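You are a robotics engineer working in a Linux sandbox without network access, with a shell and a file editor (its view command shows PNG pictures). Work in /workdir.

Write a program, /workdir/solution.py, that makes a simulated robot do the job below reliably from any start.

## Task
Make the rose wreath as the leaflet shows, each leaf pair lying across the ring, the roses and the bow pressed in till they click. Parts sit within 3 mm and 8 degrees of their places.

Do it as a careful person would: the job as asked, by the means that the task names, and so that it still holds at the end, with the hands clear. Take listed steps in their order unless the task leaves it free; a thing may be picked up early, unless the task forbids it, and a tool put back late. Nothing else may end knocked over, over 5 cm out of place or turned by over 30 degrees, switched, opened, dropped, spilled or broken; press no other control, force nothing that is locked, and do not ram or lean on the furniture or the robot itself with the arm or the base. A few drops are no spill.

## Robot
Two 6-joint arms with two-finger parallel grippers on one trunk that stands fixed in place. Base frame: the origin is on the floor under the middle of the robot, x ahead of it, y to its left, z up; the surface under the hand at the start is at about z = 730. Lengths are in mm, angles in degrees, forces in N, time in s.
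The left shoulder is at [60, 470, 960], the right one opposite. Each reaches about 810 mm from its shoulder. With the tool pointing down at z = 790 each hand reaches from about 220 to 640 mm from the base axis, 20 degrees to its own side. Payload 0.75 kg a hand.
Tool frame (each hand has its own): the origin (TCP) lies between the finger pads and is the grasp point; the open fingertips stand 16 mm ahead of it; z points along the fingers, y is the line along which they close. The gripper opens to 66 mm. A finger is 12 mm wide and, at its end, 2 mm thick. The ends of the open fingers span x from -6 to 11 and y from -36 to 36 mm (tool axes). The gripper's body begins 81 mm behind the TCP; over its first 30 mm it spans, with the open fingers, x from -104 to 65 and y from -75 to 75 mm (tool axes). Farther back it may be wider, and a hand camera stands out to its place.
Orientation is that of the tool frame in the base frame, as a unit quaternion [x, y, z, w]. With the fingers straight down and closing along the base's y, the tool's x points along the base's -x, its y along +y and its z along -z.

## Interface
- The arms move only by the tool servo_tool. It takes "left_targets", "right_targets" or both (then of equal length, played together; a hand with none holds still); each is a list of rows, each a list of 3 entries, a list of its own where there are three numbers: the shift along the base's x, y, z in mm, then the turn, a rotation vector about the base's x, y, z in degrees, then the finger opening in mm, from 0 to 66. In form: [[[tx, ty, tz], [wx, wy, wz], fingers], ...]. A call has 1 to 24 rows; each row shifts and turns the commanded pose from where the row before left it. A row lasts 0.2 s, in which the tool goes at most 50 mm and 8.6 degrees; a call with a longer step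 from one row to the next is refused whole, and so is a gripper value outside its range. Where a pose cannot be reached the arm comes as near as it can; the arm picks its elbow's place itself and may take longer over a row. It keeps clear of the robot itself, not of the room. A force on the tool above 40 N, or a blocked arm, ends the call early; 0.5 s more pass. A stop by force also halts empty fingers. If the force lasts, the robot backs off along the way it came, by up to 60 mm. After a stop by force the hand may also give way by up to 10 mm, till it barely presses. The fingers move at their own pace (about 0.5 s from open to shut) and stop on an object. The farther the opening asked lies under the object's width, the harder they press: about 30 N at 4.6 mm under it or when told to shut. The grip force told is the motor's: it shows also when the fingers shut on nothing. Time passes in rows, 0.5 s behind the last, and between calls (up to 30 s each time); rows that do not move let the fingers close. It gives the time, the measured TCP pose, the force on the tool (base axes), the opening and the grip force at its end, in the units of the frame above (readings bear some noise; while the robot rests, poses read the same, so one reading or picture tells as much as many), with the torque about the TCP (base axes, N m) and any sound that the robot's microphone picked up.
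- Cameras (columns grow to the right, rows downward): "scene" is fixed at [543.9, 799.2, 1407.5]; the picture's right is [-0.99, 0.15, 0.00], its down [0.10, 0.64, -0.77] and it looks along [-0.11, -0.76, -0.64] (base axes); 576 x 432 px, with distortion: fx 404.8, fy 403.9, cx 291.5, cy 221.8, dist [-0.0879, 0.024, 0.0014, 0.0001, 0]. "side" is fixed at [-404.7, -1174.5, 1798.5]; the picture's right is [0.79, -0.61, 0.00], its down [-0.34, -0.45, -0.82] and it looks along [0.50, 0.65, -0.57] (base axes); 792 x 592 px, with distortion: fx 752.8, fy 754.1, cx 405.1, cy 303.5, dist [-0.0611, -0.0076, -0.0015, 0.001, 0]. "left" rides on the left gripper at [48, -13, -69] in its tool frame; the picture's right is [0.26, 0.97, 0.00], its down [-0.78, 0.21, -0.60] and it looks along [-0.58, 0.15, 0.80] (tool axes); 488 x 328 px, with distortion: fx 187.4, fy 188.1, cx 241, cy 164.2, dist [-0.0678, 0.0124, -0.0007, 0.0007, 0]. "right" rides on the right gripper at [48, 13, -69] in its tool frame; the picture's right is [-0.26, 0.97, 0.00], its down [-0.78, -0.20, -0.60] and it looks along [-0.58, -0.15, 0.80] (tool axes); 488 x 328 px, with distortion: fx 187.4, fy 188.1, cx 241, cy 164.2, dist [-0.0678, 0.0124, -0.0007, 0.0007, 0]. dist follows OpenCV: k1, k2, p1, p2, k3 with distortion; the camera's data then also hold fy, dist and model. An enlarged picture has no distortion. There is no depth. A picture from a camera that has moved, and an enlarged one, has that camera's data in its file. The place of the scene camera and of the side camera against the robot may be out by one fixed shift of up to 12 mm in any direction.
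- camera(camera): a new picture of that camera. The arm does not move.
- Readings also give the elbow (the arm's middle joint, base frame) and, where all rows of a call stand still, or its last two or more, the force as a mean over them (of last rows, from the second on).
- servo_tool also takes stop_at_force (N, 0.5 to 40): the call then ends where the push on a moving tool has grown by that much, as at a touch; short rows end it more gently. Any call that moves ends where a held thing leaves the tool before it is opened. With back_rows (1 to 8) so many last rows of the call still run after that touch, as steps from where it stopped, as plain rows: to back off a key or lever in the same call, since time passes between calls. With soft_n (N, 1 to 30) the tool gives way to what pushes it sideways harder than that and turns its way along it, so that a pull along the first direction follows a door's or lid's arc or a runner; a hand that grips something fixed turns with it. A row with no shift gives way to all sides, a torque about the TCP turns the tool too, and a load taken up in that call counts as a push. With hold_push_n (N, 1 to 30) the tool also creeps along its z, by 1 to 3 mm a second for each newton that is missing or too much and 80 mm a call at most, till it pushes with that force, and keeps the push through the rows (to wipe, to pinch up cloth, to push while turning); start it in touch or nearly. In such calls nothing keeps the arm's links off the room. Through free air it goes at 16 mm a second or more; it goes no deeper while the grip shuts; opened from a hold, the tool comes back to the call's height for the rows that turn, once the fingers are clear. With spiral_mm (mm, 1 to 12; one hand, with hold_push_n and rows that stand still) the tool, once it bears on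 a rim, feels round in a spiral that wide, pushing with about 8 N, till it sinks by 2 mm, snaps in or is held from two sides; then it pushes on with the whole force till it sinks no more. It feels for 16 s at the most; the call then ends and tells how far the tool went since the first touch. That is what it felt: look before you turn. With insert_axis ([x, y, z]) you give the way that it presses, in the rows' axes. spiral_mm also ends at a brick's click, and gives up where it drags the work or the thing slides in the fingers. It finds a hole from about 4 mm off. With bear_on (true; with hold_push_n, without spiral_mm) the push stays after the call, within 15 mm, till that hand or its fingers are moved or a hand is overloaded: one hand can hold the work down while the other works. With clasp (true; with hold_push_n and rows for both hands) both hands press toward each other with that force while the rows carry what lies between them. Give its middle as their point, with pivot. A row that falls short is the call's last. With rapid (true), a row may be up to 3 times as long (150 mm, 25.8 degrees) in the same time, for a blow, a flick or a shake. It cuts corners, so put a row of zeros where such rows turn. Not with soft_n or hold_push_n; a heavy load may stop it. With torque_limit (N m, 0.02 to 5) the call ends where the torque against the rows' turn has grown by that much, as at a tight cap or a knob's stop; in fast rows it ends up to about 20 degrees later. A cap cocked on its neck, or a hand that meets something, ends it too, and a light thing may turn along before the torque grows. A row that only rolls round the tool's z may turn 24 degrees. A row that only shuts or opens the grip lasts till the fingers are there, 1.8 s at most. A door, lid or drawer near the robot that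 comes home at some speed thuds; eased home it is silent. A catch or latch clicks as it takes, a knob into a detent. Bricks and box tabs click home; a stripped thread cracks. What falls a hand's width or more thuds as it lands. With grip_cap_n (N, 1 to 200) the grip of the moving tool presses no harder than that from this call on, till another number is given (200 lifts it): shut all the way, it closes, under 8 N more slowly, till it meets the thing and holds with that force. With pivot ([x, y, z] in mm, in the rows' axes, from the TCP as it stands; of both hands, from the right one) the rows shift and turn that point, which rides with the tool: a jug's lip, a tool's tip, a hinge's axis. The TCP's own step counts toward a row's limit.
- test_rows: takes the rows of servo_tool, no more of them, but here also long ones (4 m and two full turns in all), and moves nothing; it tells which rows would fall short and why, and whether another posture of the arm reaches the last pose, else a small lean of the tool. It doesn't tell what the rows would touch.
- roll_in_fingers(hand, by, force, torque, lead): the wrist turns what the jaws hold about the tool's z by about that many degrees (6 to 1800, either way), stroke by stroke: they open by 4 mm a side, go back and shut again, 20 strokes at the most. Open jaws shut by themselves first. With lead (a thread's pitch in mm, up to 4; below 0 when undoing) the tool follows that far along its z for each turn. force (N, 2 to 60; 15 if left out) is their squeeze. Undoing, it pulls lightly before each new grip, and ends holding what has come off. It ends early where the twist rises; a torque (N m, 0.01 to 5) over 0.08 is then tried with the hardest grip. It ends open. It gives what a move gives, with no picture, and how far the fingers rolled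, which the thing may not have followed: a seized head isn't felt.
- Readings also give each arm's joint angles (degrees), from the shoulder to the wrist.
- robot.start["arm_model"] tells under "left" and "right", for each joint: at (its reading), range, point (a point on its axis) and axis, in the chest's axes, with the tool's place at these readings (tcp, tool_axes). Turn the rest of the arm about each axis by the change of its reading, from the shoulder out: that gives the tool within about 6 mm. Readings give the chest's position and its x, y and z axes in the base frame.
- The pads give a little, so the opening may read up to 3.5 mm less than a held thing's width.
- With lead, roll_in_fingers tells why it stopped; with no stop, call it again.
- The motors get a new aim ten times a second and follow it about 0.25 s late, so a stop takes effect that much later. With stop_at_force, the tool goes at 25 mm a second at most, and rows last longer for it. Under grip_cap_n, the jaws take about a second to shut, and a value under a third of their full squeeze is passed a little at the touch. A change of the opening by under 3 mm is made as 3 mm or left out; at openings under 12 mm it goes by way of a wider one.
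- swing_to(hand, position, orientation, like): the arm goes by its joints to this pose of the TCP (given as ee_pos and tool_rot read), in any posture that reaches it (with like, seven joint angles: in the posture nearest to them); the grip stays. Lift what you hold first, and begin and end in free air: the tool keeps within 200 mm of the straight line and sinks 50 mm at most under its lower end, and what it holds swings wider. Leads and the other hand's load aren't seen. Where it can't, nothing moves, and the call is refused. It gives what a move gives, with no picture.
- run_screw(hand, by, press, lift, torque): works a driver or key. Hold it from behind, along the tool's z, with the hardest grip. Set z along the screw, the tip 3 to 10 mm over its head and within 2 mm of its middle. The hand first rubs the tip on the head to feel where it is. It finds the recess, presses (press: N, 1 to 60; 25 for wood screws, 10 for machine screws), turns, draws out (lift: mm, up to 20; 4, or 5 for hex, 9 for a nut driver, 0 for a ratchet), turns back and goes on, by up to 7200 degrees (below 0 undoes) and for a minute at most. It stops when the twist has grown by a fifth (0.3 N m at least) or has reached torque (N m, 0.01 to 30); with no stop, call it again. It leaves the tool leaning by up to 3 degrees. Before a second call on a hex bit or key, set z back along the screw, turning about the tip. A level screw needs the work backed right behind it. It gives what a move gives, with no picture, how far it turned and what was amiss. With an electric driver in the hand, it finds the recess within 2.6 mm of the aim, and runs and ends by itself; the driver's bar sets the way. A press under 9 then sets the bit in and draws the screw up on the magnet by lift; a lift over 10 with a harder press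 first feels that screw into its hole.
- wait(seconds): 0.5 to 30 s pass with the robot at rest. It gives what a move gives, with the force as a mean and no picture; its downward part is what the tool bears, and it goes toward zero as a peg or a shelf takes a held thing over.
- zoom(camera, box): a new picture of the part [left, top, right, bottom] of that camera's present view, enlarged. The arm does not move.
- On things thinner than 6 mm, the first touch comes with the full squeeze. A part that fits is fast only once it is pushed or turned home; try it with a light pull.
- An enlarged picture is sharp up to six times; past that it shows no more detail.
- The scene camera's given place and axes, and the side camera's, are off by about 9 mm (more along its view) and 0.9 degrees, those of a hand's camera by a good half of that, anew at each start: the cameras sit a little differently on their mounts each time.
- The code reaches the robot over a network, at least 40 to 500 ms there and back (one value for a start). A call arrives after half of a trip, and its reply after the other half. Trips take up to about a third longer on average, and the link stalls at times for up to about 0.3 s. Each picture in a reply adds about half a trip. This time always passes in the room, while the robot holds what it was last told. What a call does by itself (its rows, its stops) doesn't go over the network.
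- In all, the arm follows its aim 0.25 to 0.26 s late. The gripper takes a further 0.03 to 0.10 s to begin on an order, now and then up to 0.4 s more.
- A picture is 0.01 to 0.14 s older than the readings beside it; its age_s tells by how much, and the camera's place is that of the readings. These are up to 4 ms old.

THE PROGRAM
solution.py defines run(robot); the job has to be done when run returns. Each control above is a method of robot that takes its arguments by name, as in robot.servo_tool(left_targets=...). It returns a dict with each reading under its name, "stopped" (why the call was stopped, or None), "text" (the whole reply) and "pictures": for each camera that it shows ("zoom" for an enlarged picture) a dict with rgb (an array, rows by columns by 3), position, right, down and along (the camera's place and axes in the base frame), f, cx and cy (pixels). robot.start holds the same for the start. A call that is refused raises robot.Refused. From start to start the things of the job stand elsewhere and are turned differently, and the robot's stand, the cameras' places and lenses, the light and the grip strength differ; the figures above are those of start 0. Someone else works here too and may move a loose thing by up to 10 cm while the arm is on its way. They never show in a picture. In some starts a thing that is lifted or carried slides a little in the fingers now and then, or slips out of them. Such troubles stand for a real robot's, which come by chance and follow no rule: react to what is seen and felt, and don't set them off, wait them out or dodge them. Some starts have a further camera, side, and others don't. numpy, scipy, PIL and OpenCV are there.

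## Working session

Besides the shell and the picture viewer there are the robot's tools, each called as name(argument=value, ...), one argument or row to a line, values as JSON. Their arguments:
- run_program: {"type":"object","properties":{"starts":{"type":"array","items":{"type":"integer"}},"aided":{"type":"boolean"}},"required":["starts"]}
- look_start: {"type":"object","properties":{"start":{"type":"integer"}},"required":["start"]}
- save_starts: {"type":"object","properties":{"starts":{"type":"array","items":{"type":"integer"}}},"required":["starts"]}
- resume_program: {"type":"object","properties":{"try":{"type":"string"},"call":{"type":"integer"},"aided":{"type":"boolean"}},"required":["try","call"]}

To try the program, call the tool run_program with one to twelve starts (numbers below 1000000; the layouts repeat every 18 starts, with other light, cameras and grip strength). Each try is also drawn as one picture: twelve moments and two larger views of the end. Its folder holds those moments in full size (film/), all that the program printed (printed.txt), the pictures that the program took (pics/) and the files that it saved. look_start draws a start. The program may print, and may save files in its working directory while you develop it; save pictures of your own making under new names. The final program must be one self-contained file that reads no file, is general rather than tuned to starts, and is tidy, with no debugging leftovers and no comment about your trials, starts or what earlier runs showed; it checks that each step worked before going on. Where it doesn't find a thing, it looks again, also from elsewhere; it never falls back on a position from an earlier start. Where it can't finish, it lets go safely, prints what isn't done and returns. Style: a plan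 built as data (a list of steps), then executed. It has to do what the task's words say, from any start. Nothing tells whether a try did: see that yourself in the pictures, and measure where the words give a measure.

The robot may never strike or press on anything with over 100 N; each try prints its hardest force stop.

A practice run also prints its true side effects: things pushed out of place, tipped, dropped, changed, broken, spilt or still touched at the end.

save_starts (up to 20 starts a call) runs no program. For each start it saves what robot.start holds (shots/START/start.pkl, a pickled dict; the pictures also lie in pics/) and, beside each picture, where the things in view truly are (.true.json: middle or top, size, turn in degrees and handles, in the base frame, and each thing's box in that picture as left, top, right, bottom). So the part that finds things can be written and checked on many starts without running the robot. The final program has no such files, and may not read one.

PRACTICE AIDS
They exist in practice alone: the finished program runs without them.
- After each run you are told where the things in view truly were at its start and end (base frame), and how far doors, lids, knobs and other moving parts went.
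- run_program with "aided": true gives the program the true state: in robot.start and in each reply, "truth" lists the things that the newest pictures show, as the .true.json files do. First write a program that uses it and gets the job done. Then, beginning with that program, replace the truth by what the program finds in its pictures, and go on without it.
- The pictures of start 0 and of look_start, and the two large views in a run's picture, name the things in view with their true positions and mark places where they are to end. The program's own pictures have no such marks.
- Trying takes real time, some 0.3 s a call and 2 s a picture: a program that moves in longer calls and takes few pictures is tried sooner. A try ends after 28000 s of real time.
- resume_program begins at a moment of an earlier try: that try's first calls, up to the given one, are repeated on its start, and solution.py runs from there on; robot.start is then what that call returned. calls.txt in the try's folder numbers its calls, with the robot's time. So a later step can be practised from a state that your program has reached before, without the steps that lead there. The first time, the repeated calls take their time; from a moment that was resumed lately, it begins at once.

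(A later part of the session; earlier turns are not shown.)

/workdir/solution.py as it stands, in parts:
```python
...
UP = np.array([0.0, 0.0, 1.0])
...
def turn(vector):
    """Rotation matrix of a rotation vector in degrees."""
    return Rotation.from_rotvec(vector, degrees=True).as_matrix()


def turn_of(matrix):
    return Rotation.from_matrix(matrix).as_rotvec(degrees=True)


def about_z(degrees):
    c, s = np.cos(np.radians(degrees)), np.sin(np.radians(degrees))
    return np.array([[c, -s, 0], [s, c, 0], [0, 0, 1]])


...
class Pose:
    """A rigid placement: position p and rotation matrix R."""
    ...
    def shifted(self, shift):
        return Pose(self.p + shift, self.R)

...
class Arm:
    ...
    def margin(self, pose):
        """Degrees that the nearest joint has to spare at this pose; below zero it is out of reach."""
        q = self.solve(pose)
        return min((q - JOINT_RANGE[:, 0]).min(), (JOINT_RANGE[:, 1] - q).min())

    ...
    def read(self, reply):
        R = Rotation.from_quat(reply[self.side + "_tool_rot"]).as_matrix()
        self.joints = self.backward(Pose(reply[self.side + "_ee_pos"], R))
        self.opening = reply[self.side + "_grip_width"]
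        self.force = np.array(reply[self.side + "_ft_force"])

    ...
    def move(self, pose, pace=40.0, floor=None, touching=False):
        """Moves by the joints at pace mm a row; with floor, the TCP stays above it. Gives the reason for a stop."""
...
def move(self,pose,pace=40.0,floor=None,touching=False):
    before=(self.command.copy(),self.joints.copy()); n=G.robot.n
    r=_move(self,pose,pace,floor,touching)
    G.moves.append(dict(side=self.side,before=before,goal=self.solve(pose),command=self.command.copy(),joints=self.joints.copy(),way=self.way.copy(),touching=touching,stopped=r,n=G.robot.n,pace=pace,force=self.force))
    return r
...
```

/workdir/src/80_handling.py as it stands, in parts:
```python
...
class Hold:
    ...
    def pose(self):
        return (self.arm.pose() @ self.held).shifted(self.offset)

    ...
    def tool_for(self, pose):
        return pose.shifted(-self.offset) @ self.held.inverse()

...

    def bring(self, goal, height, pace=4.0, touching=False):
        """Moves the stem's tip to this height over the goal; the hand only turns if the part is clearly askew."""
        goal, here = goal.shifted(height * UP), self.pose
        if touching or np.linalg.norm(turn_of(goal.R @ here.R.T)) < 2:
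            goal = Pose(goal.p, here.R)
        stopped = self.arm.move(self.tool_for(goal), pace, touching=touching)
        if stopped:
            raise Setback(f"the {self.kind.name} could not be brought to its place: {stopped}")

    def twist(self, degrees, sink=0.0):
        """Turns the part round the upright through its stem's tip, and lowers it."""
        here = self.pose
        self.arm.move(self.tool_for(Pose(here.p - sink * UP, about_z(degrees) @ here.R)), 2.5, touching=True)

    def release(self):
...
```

```bash
cd /workdir && sed -n '385,440p' runs/051_start1028/log.txt | cut -c1-230
```

```text
  #791 settle 2.0 calls 1 [-1.   0.5 -0.6]
  #793 settle 1.5 calls 2 [-0.2  0.5 -1.3]
  #797 sight f 0.88 0.87 g 30.0 sq -0.00 dheld [-0.2  0.3  0.2] [-0.3  0.8  0.5] off [0. 0. 0.] tip [486.1 223.1 796.3] c [486.6 223.  815.7] yaw -16.1 tilt 0.9 TRUE red  [489.8 222.4 815. ] yaw -90.0 tilt 0
  #802 sight f 0.87 g 30.0 sq -0.00 dheld [0.2 0.2 0.3] [-0.3  0.8 -0.5] off [0. 0. 0.] tip [530.   45.  790.4] c [530.5  45.8 809.9] yaw 44.8 tilt 0.6 TRUE red  [531.8  45.4 810. ] yaw -30.0 tilt 1
  #803 bring 11 rel [-4.8  3.9  5.8]
  #803 lookout [-272.  -134.1  134.2] margin 13
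  #805 eyelet moved [3.3 2.1 0. ]
  #806 eyelet moved [0.  0.1 0. ]
  #807 sight f 0.88 g 42.4 sq -0.01 dheld [-0.1 -0.3 -0.1] [ 0.7 -0.3  0.4] off [-0.7  1.5  0.9] rel [-8.   2.9  8.1] rot [ 0.7  0.4 -0.1] F [-4.1  2.9  1.1] [529.8  47.4 779. ] yaw -30.0 tilt 2
  #808 bring 6 rel [-1.  -0.3  5.6]
  #809 bring -4.5 rel [ 0.2 -1.2 -1.9]
  #811 sight f 0.86 g 42.4 sq -0.01 dheld [-1.4  0.1 -0.7] [ 0.1 -2.9 -0.4] off [-0.6  1.4  1. ] rel [-0.8 -1.4 -0.2] rot [2.  3.1 0.3] F [-7.2  5.4  3.1] [537.8  42.4 770. ] yaw -30.0 tilt 5
  #812 bring 7 rel [0.1 1.2 8.4]
  #813 eyelet moved [ 0.5 -0.2  0. ]
  #814 sight f 0.91 g 42.4 sq -0.02 dheld [-2.1 -0.1 -1. ] [ 0.2 -4.4  0.4] off [-1.1  0.8  1.2] rel [-2.   2.  10.3] rot [ 2.3  3.6 -0.2] F [ 5.8 -6.7 -1.8] [537.8  46.4 780. ] yaw -30.0 tilt 6
  #815 bring 6 rel [-2.8  1.4  4.8]
  #816 bring -4.5 rel [-1.  -1.4 -2.4]
  #818 sight f 0.84 g 42.4 sq -0.02 dheld [-1.5 -0.1 -0.9] [ 0.5 -3.1 -0.1] off [-1.   1.1  2. ] rel [-1.7 -0.4 -0.2] rot [1.5 2.5 0.1] F [-6.7  3.1  4.8] [537.8  44.4 770. ] yaw -31.0 tilt 6
  #819 bring 7 rel [-2.5  0.   4.7]
  #820 eyelet moved [-0.3  1.7  0. ]
  #821 sight f 0.85 g 42.4 sq -0.02 dheld [-0.2  0.1 -0.1] [-0.5 -0.5  0.1] off [-1.7  0.7  2. ] rel [-2.5 -2.4  6.1] rot [-0.2  1.1 -0.5] F [ 3.6 -3.9 -2.9] [536.8  44.4 776. ] yaw -31.0 tilt 4
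  #822 bring 6 rel [-1.   0.   4.8]
  #823 bring -4.5 rel [ 0.5  0.  -0.3]
  #825 sight f 0.88 g 42.4 sq -0.03 dheld [-0.7  0.1 -0.4] [-0.1 -1.5  0.1] off [-1.6  0.6  2. ] rel [1.  0.3 1.7] rot [ 0.7  1.9 -1. ] F [-4.8  3.5  4.3] [539.8  46.4 772. ] yaw -31.0 tilt 5
  #826 bring 7 rel [-0.   1.3  6.1]
  #827 eyelet moved [-0.2 -0.2  0. ]
  #828 sight f 0.87 g 42.4 sq -0.02 dheld [-0.1  0.1 -0.2] [-0.2 -0.5  0.2] off [-0.6  1.2  1.7] rel [-0.1  0.9  8. ] rot [ 0.4  0.6 -0.6] F [ 4.4 -4.2 -2.6] [537.8  47.4 778. ] yaw -31.0 tilt 3
  #829 bring -4.5 rel [ 0.7 -0.2 -0.7]
  #831 sight f 0.86 g 42.4 sq -0.03 dheld [-2.2  0.  -1.3] [ 0.1 -5.  -0.1] off [-0.4  1.3  2.3] rel [0.2 1.5 1.3] rot [ 2.4  4.7 -0.5] F [-5.5  3.3  4.6] [538.8  46.4 771. ] yaw -31.0 tilt 8
  #832 bring 7 rel [-3.9  1.1  5.5]
  #833 eyelet moved [-0.  -0.1  0. ]
  #834 sight f 0.86 g 42.4 sq -0.03 dheld [-0.4  0.1  0.1] [ 0.2 -0.5 -0.2] off [0.5 2.  2. ] rel [-4.2  0.5  6.8] rot [-0.   1.3 -0.4] F [ 5.  -5.7 -2.8] [532.8  46.4 778. ] yaw -31.0 tilt 4
  #835 bring 6 rel [-3.6  1.6  0.6]
  #836 bring -4.5 rel [ 0.3 -1.3 -2. ]
  #838 sight f 0.83 g 42.4 sq -0.03 dheld [-3.3 -0.  -3.6] [ 0.4 -9.5 -0.6] off [0.6 2.  2.1] rel [-3.8  0.1  0.5] rot [4.  9.7 0. ] F [-5.4  3.   3.8] [535.8  44.4 771. ] yaw -32.0 tilt 13
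  #841 bring 7 rel [-14.3  -0.6  -0.7]
  #842 eyelet moved [0.6 0.1 0. ]
  #843 sight f 0.84 g 42.4 sq -0.03 dheld [-0.2  0.2 -0.8] [-0.3 -1.3 -0.7] off [0.6 2.3 1.5] rel [-15.9  -1.1   0.8] rot [ 0.8  5.4 -1.5] F [ 3.9 -3.8 -4.1] [522.8  44.4 772. ] yaw -34.0 tilt 7
  #843 REALIGN left [  0.3  -1.2   1.6  24.3  -2.8 -23.6] sag [ 0.5 -1.   1.5  2.1 -4.4 -1.4] q [-44.1  58.1  72.6  60.5   9.8 101.8]
  #845 bring 6 rel [-4.2 -1.1  9.4]
  #846 bring -4.5 rel [-0.1 -2.1 -1.9]
  #848 sight f 0.82 g 42.8 sq -0.03 dheld [-1.4  0.5 -1.9] [-0.6 -4.6 -0.9] off [0.7 2.4 2. ] rel [-0.1 -1.8 -0. ] rot [ 0.9  4.4 -0.7] F [-2.9  2.2  5.4] [537.8  43.4 771. ] yaw -33.0 tilt 6
  #850 bring 7 rel [ 2.  -2.1  8.2]
  #851 eyelet moved [-0.1 -0.   0. ]
  #852 sight f 0.83 g 42.8 sq -0.03 dheld [-0.1 -0.1 -0.6] [ 0.  -0.9  0.1] off [0.2 2.2 1.9] rel [ 1.7 -2.4  9.7] rot [ 0.1  0.7 -0.2] F [ 3.8 -3.  -3.6] [538.8  43.4 780. ] yaw -32.0 tilt 2
  #853 bring 6 rel [-2.4  0.2  3. ]
  #854 bring -4.5 rel [-1.6 -1.7 -1.2]
  #856 sight f 0.82 g 42.8 sq -0.03 dheld [ 0.  -0.  -0.1] [ 0.1 -0.  -0.1] off [0.2 1.9 1.8] rel [-0.  -1.9  0.1] rot [-0.4  0.7 -0.8] F [-4.7  2.5  5.6] [537.8  44.4 771. ] yaw -33.0 tilt 2
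  #857 bring 7 rel [ 0.5 -0.1  7.6]
  #858 eyelet moved [ 0.5 -0.1  0. ]
  #859 sight f 0.85 g 42.8 sq -0.02 dheld [-0.1  0.1 -0.5] [ 0.1 -0.7 -0.3] off [-0.3  2.3  1.6] rel [-0.7 -0.8  9.9] rot [-0.1  1.3 -0.7] F [ 3.1 -3.1 -4.1] [537.8  44.4 781. ] yaw -33.0 tilt 2
  #860 bring 6 rel [-2.   1.2  4.2]
  #861 bring -4.5 rel [-0.5 -2.3 -0.1]
  #863 sight f 0.84 g 42.8 sq -0.02 dheld [ 0.1 -0.1 -0.1] [ 0.1 -0.   0.2] off [-0.   1.7  1.6] rel [ 3.3 -1.3  1.6] rot [-0.5  1.  -0.9] F [-5.9  3.6  9.3] [541.8  44.4 772. ] yaw -34.0 tilt 2
  #864 bring 7 rel [1.2 1.6 5.3]
  #865 eyelet moved [-0.2 -0.1  0. ]
```

```bash
cd /workdir && sed -n '325,375p' runs/051_start77/log.txt | cut -c1-230; for s in 1022 1026; do grep -A5 "got away" runs/051_start$s/log.txt | cut -c1-330; done
```

```text
  #651 eyelet moved [0.1 0.5 0. ]
  #652 sight f 0.90 g 41.0 sq -0.02 dheld [ 0.9 -0.4 -0.7] [ 0.7  1.3 -0.3] off [-0.2  1.6  0.1] rel [0.5 1.2 9.7] rot [ 1.4 -1.3  0.6] F [ 2.2 -3.1 -2. ] [371.9 179.5 781. ] yaw -138.0 tilt 2
  #653 bring -4.5 rel [-1.5  1.1 -7. ]
  #655 sight f 0.56 0.66 0.66 0.66 0.70 0.63 g 34.9 sq -0.13 dheld [-3.3 -8.  -8.1] [16.  -0.6 -5. ] off [-0.5  1.9  0.5] rel [-6.5  9.   1. ] rot [17.2  2.6  5. ] F [-0.1 -0.1  1.8] [366.9 182.5 771. ] yaw -134.0 tilt 21
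  #670 bring 7 rel [4.6 3.4 6.5]
  #671 eyelet moved [0.1 0.3 0. ]
  #672 sight f 0.84 g 34.6 sq -0.17 dheld [-0.1 -1.  -0.4] [ 2.6  0.1 -0.2] off [0.5 2.7 0.1] rel [4.6 3.6 7.6] rot [ 3.9 -0.6  1.4] F [ 1.  -0.9  0. ] [375.9 180.5 779. ] yaw -136.0 tilt 6
  #673 bring 6 rel [ 0.2  3.2 -0.7]
  #674 bring -4.5 rel [ 0.7 -0.4 -2.8]
  #676 sight f 0.80 g 33.8 sq -0.18 dheld [-0.5 -0.5 -2.4] [ 1.8 -0.9 -0.4] off [-0.2  3.1  0.5] rel [ 0.8 -0.9  0.7] rot [2.3 1.  0.1] F [-3.7  5.2  9.4] [372.9 176.5 771. ] yaw -138.0 tilt 7
  #677 bring 7 rel [-0.9 -0.6  6.8]
  #678 eyelet moved [ 0.9 -1.5  0. ]
  #679 sight f 0.80 g 33.9 sq -0.18 dheld [ 0.1 -1.  -0.7] [ 2.6 -0.9  1.2] off [ 0.6  3.2 -0.5] rel [-1.3  1.3  7.5] rot [ 2.7 -0.  -1.6] F [ 3.1 -3.4 -1.7] [370.9 176.5 779. ] yaw -138.0 tilt 4
  #680 bring 6 rel [-0.2  2.3  1.7]
  #681 bring -4.5 rel [ 1.7  1.7 -1.4]
  #683 sight f 0.81 g 33.8 sq -0.19 dheld [-0.4 -0.1  0.2] [ 0.7 -0.2 -0.4] off [ 0.6  3.3 -0.1] rel [2.7 0.7 0.1] rot [1.3 0.6 0.9] F [-5.5  5.6  9.7] [375.9 176.5 771. ] yaw -136.0 tilt 2
  #684 bring 7 rel [2.6 2.1 6.8]
  #685 eyelet moved [0.  0.3 0. ]
  #686 sight f 0.78 g 33.9 sq -0.19 dheld [-0.2  0.2  0.2] [-0.3 -0.1 -0.1] off [0.8 3.1 0.3] rel [2.5 0.7 8.5] rot [1.1 0.4 0.9] F [ 3.1 -0.8 -3.3] [374.9 177.5 780. ] yaw -136.0 tilt 2
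  #687 bring 6 rel [-0.3  0.2  5.4]
  #688 bring -4.5 rel [-0.3  0.9 -4.8]
  #690 sight f 0.80 g 33.8 sq -0.18 dheld [ 0.5 -0.1 -0.3] [-0.3  1.  -0.3] off [0.7 4.1 2.8] rel [-0.3 -1.  -0.7] rot [ 1.2 -0.2  2.4] F [-4.9  3.9  5.9] [371.9 174.5 768. ] yaw -135.0 tilt 2
  #691 bring -7.5 rel [ 1.8 -0.1 -2.2]
  #693 sight f 0.74 g 33.8 sq -0.21 dheld [-0.5 -0.3  0.3] [ 0.9 -1.1  0.7] off [0.7 3.1 0.1] rel [ 0.7 -3.5 -3.9] rot [ 1.6 -0.1  1.1] F [-8.7 10.3 20.3] [372.9 173.5 767. ] yaw -135.0 tilt 2
  #694 twist 0.0 sink 5.6 [375.4 175.8 746.7] F [-6.5  7.5 16.8]
  #698 refine 0.40 d [-3.1 -8.7  2.1] tip [370.6 168.9 741. ] c [369.3 168.7 760.4] yaw 154.1 tilt 2.3 TRUE pink [373.9 171.5 765. ] yaw -134.0 tilt 24
  #704 settle 3.0 calls 1 [ 1.  -0.5  0. ]
  #705 refine 0.32 d [ 7.  -0.6 -1.2] tip [377.5 169.2 739.9] c [376.3 168.4 759.3] yaw 151.9 tilt 3.9 TRUE pink [373.9 171.5 765. ] yaw -134.0 tilt 24
  setback: the pink rose is no longer where it was set
  #717 track [0. 0. 0.] -0.5
  #732 survey [('pink', [380.0, 164.0], 0.99), ('red ', [361.0, 545.0], 0.76), ('red ', [418.0, 379.0], 0.92), ('bow', [446.0, 275.0], 0.85)]
  #738 recognise 0.84 tip [374.9 179.2 747.3] c [375.3 172.1 765.4] yaw 12.6 tilt 22.1 TRUE pink [373.9 171.5 765. ] yaw -134.0 tilt 24
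  #738 route 0.27 left hole 5 spin -144 pitch 10 h 27.0 roll 0 picklean 15 margins 28 28 [373.7 176.3 739. ] tilt 0 w 44  
  #741 settle 3.0 calls 1 [ 0.6 -1.8  2.1]
  #742 refine 0.89 d [ 0.3 -0.5  0.8] tip [374.6 179.  748.2] c [375.4 171.7 766.2] yaw 14.3 tilt 22.6 TRUE pink [373.9 171.5 765. ] yaw -134.0 tilt 24
  #743 settle 2.0 calls 1 [-1.3  0.4 -0.7]
  #747 settle 1.5 calls 4 [-0.8  0.  -0.1]
  #751 sight f 0.87 0.87 g 42.9 sq -0.00 dheld [1.1 0.6 0.9] [-1.6 -0.1 -0.6] off [0. 0. 0.] tip [375.2 180.9 803.4] c [375.6 173.9 821.6] yaw 15.0 tilt 21.9 TRUE pink [373.9 173.5 821. ] yaw -134.0 tilt 22
  #755 sight f 0.84 g 42.9 sq -0.00 dheld [0.5 0.2 0. ] [-0.4  0.8 -0.7] off [0. 0. 0.] tip [370.2 175.6 786.7] c [369.8 175.8 806.2] yaw 152.6 tilt 1.0 TRUE pink [371.9 174.5 806. ] yaw 4.0 tilt 0
  #756 bring 11 rel [-0.9 -0.9 10.5]
  #756 lookout [ -89.4 -289.8  134.2] margin 6
  #758 eyelet moved [1.2 5.  0. ]
  #759 eyelet moved [0.1 0.1 0. ]
  #760 sight f 0.87 g 42.9 sq -0.02 dheld [-1.3  0.4  1.3] [-0.5 -1.5 -0. ] off [-0.   0.2  1.2] rel [-1.5 -4.6 11.1] rot [ 1.2 -0.6  0.5] F [ 1.3 -0.9  2. ] [373.9 175.5 782. ] yaw 4.0 tilt 0
  #761 bring 6 rel [ 0.  -1.6  4.6]
  #762 bring -4.5 rel [ 0.5 -0.9 -3.2]
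  #764 sight f 0.84 g 42.9 sq -0.04 dheld [-0.1  0.6  0.6] [-0.8  0.6 -0.1] off [-0.2  0.4  1.8] rel [ 0.2 -0.3 -2.1] rot [1.8 0.2 0.9] F [ 0.6 -0.9  1.3] [374.9 178.5 769. ] yaw 4.0 tilt 1
  #765 bring -7.5 rel [ 0.4  0.2 -6. ]
  #767 sight f 0.81 g 42.9 sq -0.04 dheld [-0.1  0.2  0.1] [-0.3 -0.1 -0.6] off [-0.1  0.4  1.9] rel [ 0.1 -0.3 -4.9] rot [2.  0.2 1.8] F [ 0.3 -0.4  2.3] [374.9 178.5 766. ] yaw 4.0 tilt 1
  #768 twist 0.0 sink 4.6 [375.4 181.7 743.4] F [-0.5 -1.3  0.6]
  #772 refine 0.88 d [-1.3 -2.1  3. ] tip [374.2 178.9 740.1] c [373.2 179.2 759.5] yaw 151.9 tilt 0.9 TRUE pink [373.9 178.5 760. ] yaw 4.0 tilt 0
  setback: the leaf pair got away from the closing fingers
  #451 track [0. 0. 0.] 0.7
  #466 survey [('leaf', [364.0, -94.0], 0.98), ('leaf', [498.0, -385.0], 1.1), ('leaf', [513.0, 266.0], 0.19), ('leaf', [525.0, 219.0], 0.6), ('pink', [398.0, 407.0], 1.16), ('pink', [401.0, 325.0], 0.98), ('pink', [463.0, 501.0], 0.9), ('pink', [631.0, 390.0], 1.18), ('pink', [746.0, -326.0], 4.66), ('red ', [543.0, 372.0], 0.9
  #472 recognise 0.92 tip [371.1 -70.1 737.1] c [367.7 -84.5 744.3] yaw -12.9 tilt 64.1 TRUE leaf [366. -83. 745.] yaw 166.0 tilt 65
  #472 route 11.10 right hole None spin 90 pitch -22 h 26.5 roll 0 picklean 42 margins 13 24 [372.6 -71.7 736. ] tilt 0 w 13  
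  #476 settle 3.0 calls 2 [-1.3 -0.6 -1.3]
--
  setback: the red rose got away from the closing fingers
  #1201 track [0. 0. 0.] 1.2
  #1216 survey [('pink', [735.0, -264.0], 2.55), ('red ', [544.0, 360.0], 0.52), ('red ', [561.0, 499.0], 0.78), ('bow', [528.0, 243.0], 0.8)]
  #1222 recognise 0.71 tip [523.2 365.2 736.2] c [538.4 363.9 748.4] yaw 148.0 tilt 53.5 TRUE red  [543. 362. 748.] yaw -76.0 tilt 56
  #1222 route 1.83 left hole None spin -85 pitch 9 h 28.4 roll 0 picklean 0 margins 20 14 [397.1 -76.6 739.6] tilt 56 w 32 TOPPLE SNATCH 0.8 at [ 3.5  0.3 28.4] cva -7
  #1225 settle 3.0 calls 1 [0.5 0.3 1.3]
  setback: the leaf pair got away from the closing fingers
  #264 track [0. 0. 0.] 1.0
  #279 survey [('leaf', [376.0, -368.0], 0.73), ('leaf', [492.0, -404.0], 0.82), ('leaf', [545.0, -350.0], 0.9), ('leaf', [569.0, -222.0], 0.52), ('pink', [352.0, 287.0], 1.2), ('pink', [351.0, 370.0], 1.16), ('pink', [483.0, 454.0], 0.94), ('pink', [569.0, 289.0], 1.22), ('red ', [386.0, 456.0], 0.82), ('red ', [567.0, 388.0], 
  #283 recognise 0.92 tip [ 586.2 -214.7  737.5] c [ 574.1 -223.3  744.7] yaw -54.3 tilt 64.2 TRUE leaf [ 570.1 -224.5  745. ] yaw 125.0 tilt 65
  #283 route 4.40 right hole 10 spin 75 pitch -35 h 27.5 roll 0 picklean 31 margins 11 19 [439.5 -90.3 739. ] tilt 0 w 13  
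  #286 settle 3.0 calls 1 [-1.2 -0.5 -0.9]
--
  setback: the pink rose got away from the closing fingers
  #721 track [0. 0. 0.] 1.9
  #736 survey [('pink', [481.0, 446.0], 0.87), ('pink', [684.0, -326.0], 4.64), ('red ', [385.0, 456.0], 0.89), ('red ', [567.0, 389.0], 0.85), ('bow', [528.0, 203.0], 0.65)]
  #742 recognise 0.85 tip [463.  467.7 730. ] c [477.4 461.5 741.6] yaw 161.8 tilt 55.9 TRUE pink [486.1 459.5 742. ] yaw -122.0 tilt 56
  #742 route 4.15 left hole 13 spin -180 pitch 48 h 27.0 roll 0 picklean 8 margins 26 4 [550.6 -34.  739. ] tilt 0 w 44  
  #745 settle 3.0 calls 1 [ 0.4 -1.8 -0.2]
```

```bash
cd /workdir && sed -n '/^class Pinch/,$p' src/25_parts.py | head -120; grep -n "sight f" runs/051_start1028/log.txt | sed -E 's/ dheld.*(TRUE [a-z]+|F \[)/ \1/' | awk '{print $2,$0}' | grep -E " g (2|3|4)[0-9]\." | cut -c1-90 | awk '{printf "%s:",$1; for(i=1;i<=NF;i++) if($i=="g") printf "%s ",$(i+1)}'; echo
```

```text
class Pinch:
    """A way to hold a part between the fingertips."""

    width: float        # across the gripped faces
    opening: float      # of the fingers on their way in
    least: float        # opening under which they have lost the part
    force: float
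    narrowest: float = 0.0  # opening down to which they must stay clear of blades, loops and tails
    heights: tuple = ()     # up the stem, the best first
    spins: range = ()       # turns of the hand round the stem at which the grip is firm
    pitches: tuple = SETTING_PITCHES + TURNING_PITCHES
    rolls: tuple = (0,)     # sideways leans of the hand; closing on a stem, the fingers put them right
    cost: float = 0.0


@dataclass(eq=False)
class Kind:
    """A kind of part: its shape and colours, how it may lie, and how it is held and set."""

    name: str
    mesh: Mesh
    colours: tuple
    symmetry: int       # degrees round the stem after which it looks the same
    middle: np.ndarray
    rests: tuple        # tilt and heading of "up" in the part's frame, for each way it can lie
    stops: tuple        # the rests in which it may be put down on the way, each with its cost
    pinches: tuple
    room: float         # that it needs round it when it is put down
    handles: tuple      # points at which it may be snatched out of a tight place
    wings: tuple        # points at which it may be pushed round in its hole
    turns: tuple        # of its x from the ring's radius, at which it is to sit
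    clicks: bool
    uprights: tuple = (UP,)  # it falls right way up if "up", mirrored to positive x, is within 90 degrees of these

    @property
    def crown(self):
        """The middle of its top."""
        points = self.mesh.vertices
        return points[np.hypot(points[:, 0], points[:, 1]) < 4, 2].max() * UP

    def toppling_cost(self, up):
        """How unlikely it is to fall right way up from the attitude in which up, in its own frame, is this."""
        off = max(angle_between(np.r_[abs(up[0]), up[1:]], upright) for upright in self.uprights)
        return np.interp(off, (55, 75, 90, 100, 180), (0, 1.5, 6, 9, 10))


def rose_kind(name, label):
    return Kind(name, rose_mesh(label), (label,), 72, 28 * UP,
                rests=((0, 0), (55, 0), (55, 36), (115, 0), (166, 0)), stops=((55, 0, 0), (55, 36, 0), (0, 0, 5)),
                pinches=(Pinch(44, 62, 22, 10, 50, (27,), range(0, 360, 36)),), room=52,
                handles=((0, 0, 26), (0, 0, 33), (0, 0, 5)), wings=(), turns=tuple(range(0, 360, 8)), clicks=True)


BY_THE_STEM = Pinch(5.8, 20, 1.5, 22, 3, (6, 5, 4), range(0, 360, 30),
                    pitches=(-150, -135, -120, -90, 90, 120, 135, 150, 180), rolls=(0, -15, 15), cost=2)
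LEAF = Kind("leaf pair", leaf_mesh(), (BLADE, BUD), 180, 21 * UP,
            rests=((0, 0), (47, 90), (65, 90), (95, 90), (123, 90), (160, 0)), stops=((0, 0, 0), (65, 90, 1)),
            pinches=(Pinch(13, 29, 3.2, 22, 7, (24.5, 25.5, 26.5, 27.5, 28.5, 29.5), range(0, 360, 15)), BY_THE_STEM),
            room=54, handles=((0, 0, 24), (20, 0, 19.5), (-20, 0, 19.5)), wings=((27, 0, 20.5), (-27, 0, 20.5)),
            turns=(0, 180), clicks=False)
PINK_ROSE, RED_ROSE = rose_kind("pink rose", PINK), rose_kind("red rose", RED)
BOW = Kind("bow", bow_mesh(), (GOLD,), 360, 27 * UP,
           rests=((0, 0), (23, 90), (41, -7), (41, -173), (71, -90), (180, 0)), stops=((23, 90, 0), (0, 0, 1.5)),
           pinches=(Pinch(17.4, 36, 4.4, 22, 22, (31, 32, 33, 34, 16), range(0, 360, 180), rolls=(0, -10, 10, -20, 20)),
                    BY_THE_STEM),
           room=62, handles=((0, 0, 27), (22, 0, 29.6), (-22, 0, 29.6)), wings=((24, 0, 31), (-24, 0, 31)),
           turns=(90,), clicks=True, uprights=((0, -0.18, 1), (0.52, 0.85, 0.08)))
KINDS, ROSES = (LEAF, PINK_ROSE, RED_ROSE, BOW), (PINK_ROSE, RED_ROSE)


def leaning(tilt, bearing):
    """The rotation of a part that rests so."""
    return turn(np.cross(circle(1, bearing)[0], UP) * tilt)


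def refine_pose(kind, pose, views, shift, swing, spin, reaches=(24, 16, 10, 6, 4, 3)):
    """Fits a part's pose to pictures. shift (mm), swing and spin (degrees) tell how far off the guess may be.

    Gives the pose and the share of the outline found.
    """
    def moved(x):
        return pose.nudged(np.r_[x[:3], pose.R @ x[3:]], kind.middle)

    def place(x, view):
        return view.camera.local(moved(x).place(kind.mesh.vertices))

    spread = np.r_[np.broadcast_to(shift, 3), swing, swing, spin]
    x, found = fit_outline(views, kind.mesh, kind.colours + (STEM,), place, spread, reaches)
    return moved(x), found
#469:30.8 #473:30.8 #478:30.8 #481:30.8 #484:30.8 #487:30.8 #491:30.8 #567:30.8 #570:29.6 #628:30.4 #632:30.4 #637:30.4 #640:30.4 #643:30.4 #682:30.4 #686:30.4 #691:42.0 #694:42.4 #697:42.4 #701:42.4 #704:42.4 #744:30.4 #747:30.4 #752:42.4 #756:42.8 #797:30.0 #802:30.0 #807:42.4 #811:42.4 #814:42.4 #818:42.4 #821:42.4 #825:42.4 #828:42.4 #831:42.4 #834:42.4 #838:42.4 #843:42.4 #848:42.8 #852:42.8 #856:42.8 #859:42.8 #863:42.8 #866:42.8 #870:42.8 #873:42.8 #877:42.8 #880:42.8 #883:42.8 #886:42.8 #890:42.8 #893:42.8 #896:42.8 #899:42.8 #903:42.8 #906:42.8 #910:42.8 #913:42.8 #916:42.8 #919:42.8 #923:42.8 #926:42.8 #929:42.8 #933:42.8 #987:30.8 #992:30.8 #997:30.8 #1000:31.2 #1003:30.8 #1007:30.8 #1051:30.8 #1056:30.8 #1061:42.4 #1065:42.8 #1068:42.8 
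```

```bash
cd /workdir && for d in runs/051_* runs/043_*; do echo -n "$d: "; grep "sight f" $d/log.txt | grep -E " g (2|3|4)[0-9]\." | awk '{for(i=1;i<=NF;i++) if($i=="g") {v=int($(i+1)/3); if(v!=p) printf "%s:%s ",$1,$(i+1); p=v}}'; echo; done
```

```text
runs/051_start1019: #511:30.1 #533:42.1 #569:30.5 #578:41.7 #582:43.0 #625:30.2 #641:35.7 #681:30.7 #690:42.1 #736:30.2 #744:41.9 #747:42.6 #790:29.7 #800:41.9 #803:42.4 
runs/051_start1022: #720:29.9 #728:42.1 #861:30.5 #870:42.6 #941:30.5 #950:42.7 #1114:31.0 #1124:42.2 #1262:30.7 #1334:42.4 
runs/051_start1026: #542:31.5 #551:42.6 #599:30.7 #661:41.6 #664:42.6 #758:30.7 #767:42.2 #814:29.8 #870:30.7 #880:42.4 
runs/051_start1028: #469:30.8 #570:29.6 #628:30.4 #691:42.0 #744:30.4 #752:42.4 #797:30.0 #807:42.4 #987:30.8 #1061:42.4 
runs/051_start75: #551:30.2 #555:29.9 #608:30.6 #617:42.8 #681:30.2 #690:42.8 #744:31.0 #752:42.5 #802:30.2 #811:41.8 #815:42.8 #869:31.0 #878:42.1 
runs/051_start77: #473:30.5 #532:41.7 #536:42.5 #583:30.4 #592:42.7 #636:30.2 #645:40.7 #655:34.9 #751:42.9 #801:30.7 #817:42.6 #860:30.4 #869:41.8 #873:42.0 #876:41.9 
runs/043_start70: #574:31.0 #582:41.6 #586:42.2 #632:30.7 #640:42.2 #696:30.4 #761:42.9 #807:30.4 #819:29.8 #822:40.6 #860:30.1 #868:41.9 #872:42.6 
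runs/043_start71: #390:30.6 #398:42.8 #458:30.9 #474:42.5 #512:30.6 #520:42.5 #565:30.6 #574:42.2 #615:30.6 #680:42.2 
runs/043_start72: #447:31.0 #455:41.2 #505:31.0 #582:41.9 #586:42.8 #629:30.7 #633:24.5 #684:30.7 #693:41.9 #697:43.1 #738:26.0 #787:30.7 #806:42.2 #847:30.7 #856:42.2 
runs/043_start73: #595:31.3 #824:42.2 #869:30.4 #877:42.5 #923:31.1 #932:43.0 
runs/043_start74: #535:30.4 #604:33.9 #645:31.3 #738:41.8 #742:42.6 #782:30.4 #790:41.5 #794:42.3 #842:30.7 #878:41.8 #881:42.6 
runs/043_start75: #463:25.6 #477:34.2 #515:30.6 #523:42.8 #568:31.0 #577:42.1 #626:31.0 #634:42.8 #680:30.6 #688:42.1 #745:31.0 #753:42.1 #823:31.0 #832:42.5 
runs/043_start76: #512:31.3 #628:41.8 #631:42.8 #678:30.6 #686:42.1 #729:30.2 #786:24.8 #837:31.0 #874:42.8 
runs/043_start77: #476:30.6 #491:42.0 #528:30.2 #536:41.9 #540:42.7 #591:30.5 #600:42.1 #649:30.5 #657:41.6 #661:42.6 #708:30.6 #813:42.4 
runs/043_start78: #606:30.8 #614:42.6 #661:30.8 #723:41.4 #727:42.6 #874:31.2 #882:42.6 #929:30.4 #943:42.6 #978:31.2 #986:42.6 
runs/043_start79: #491:30.7 #499:41.8 #503:42.9 #558:30.4 #688:42.0 #750:30.4 #759:42.6 #812:30.4 #820:42.3 #869:30.2 #877:41.5 #881:42.6 
runs/043_start80: #470:30.7 #530:42.4 #619:30.7 #627:42.9 #678:30.7 #686:42.4 #751:30.7 #759:41.9 #763:42.9 #809:30.4 #818:42.9 
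runs/043_start81: #456:30.1 #594:42.7 #636:30.8 #644:41.9 #648:42.8 #715:30.6 #723:41.8 #727:42.8 #780:30.8 #789:42.1 
```

```bash
cd /workdir && python3 - <<'EOF'
def sub(path, old, new):
    s=open(path).read(); assert s.count(old)==1,(path,old,s.count(old)); open(path,'w').write(s.replace(old,new))
H='src/80_handling.py'
sub(H,'''    def bring(self, goal, height, pace=4.0, touching=False):
        """Moves the stem's tip to this height over the goal; the hand only turns if the part is clearly askew."""
        goal, here = goal.shifted(height * UP), self.pose
        if touching or np.linalg.norm(turn_of(goal.R @ here.R.T)) < 2:
            goal = Pose(goal.p, here.R)
        stopped = self.arm.move(self.tool_for(goal), pace, touching=touching)
        if stopped:
''','''    def turned_to(self, point, spin):
        """The tool's pose with the stem's tip at the point, the part turned by as much of the spin as is in reach."""
        tools = [self.tool_for(Pose(point, turn(share * spin) @ self.pose.R)) for share in (1, 0.7, 0.4, 0)]
        return next((tool for tool in tools if self.arm.margin(tool) > 0), max(tools, key=self.arm.margin))

    def bring(self, goal, height, pace=4.0, touching=False):
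        """Moves the stem's tip to this height over the goal; the hand only turns if the part is clearly askew."""
        askew = turn_of(goal.R @ self.pose.R.T)
        tool = self.turned_to(goal.p, askew * (not touching and np.linalg.norm(askew) >= 2))
        stopped = self.arm.move(tool.shifted(height * UP), pace, touching=touching)
        if stopped:
''')
sub(H,'''        here = self.pose
        self.arm.move(self.tool_for(Pose(here.p - sink * UP, about_z(degrees) @ here.R)), 2.5, touching=True)
''','''        self.arm.move(self.turned_to(self.pose.p - sink * UP, degrees * UP), 2.5, touching=True)
''')
EOF
./b.sh && awk 'length>120{print FILENAME": "FNR}' solution.py; python3 -m pyflakes solution.py 2>/dev/null; python3 - <<'EOF'
import re,ast
s=open('/workdir/solution.py').read()
t=ast.parse(s)
names=[n.name for n in ast.walk(t) if isinstance(n,(ast.FunctionDef,ast.ClassDef))]
for n in ast.walk(t):
    if isinstance(n,ast.Assign) and n.col_offset==0:
        names+=[x.id for tt in n.targets for x in ast.walk(tt) if isinstance(x,ast.Name)]
print([n for n in names if len(re.findall(r'\b'+n+r'\b',s))<2])
EOF
cp solution.py tmp/final_candidate3.py; wc -l solution.py
```

```text
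['__matmul__']
2193 solution.py
```

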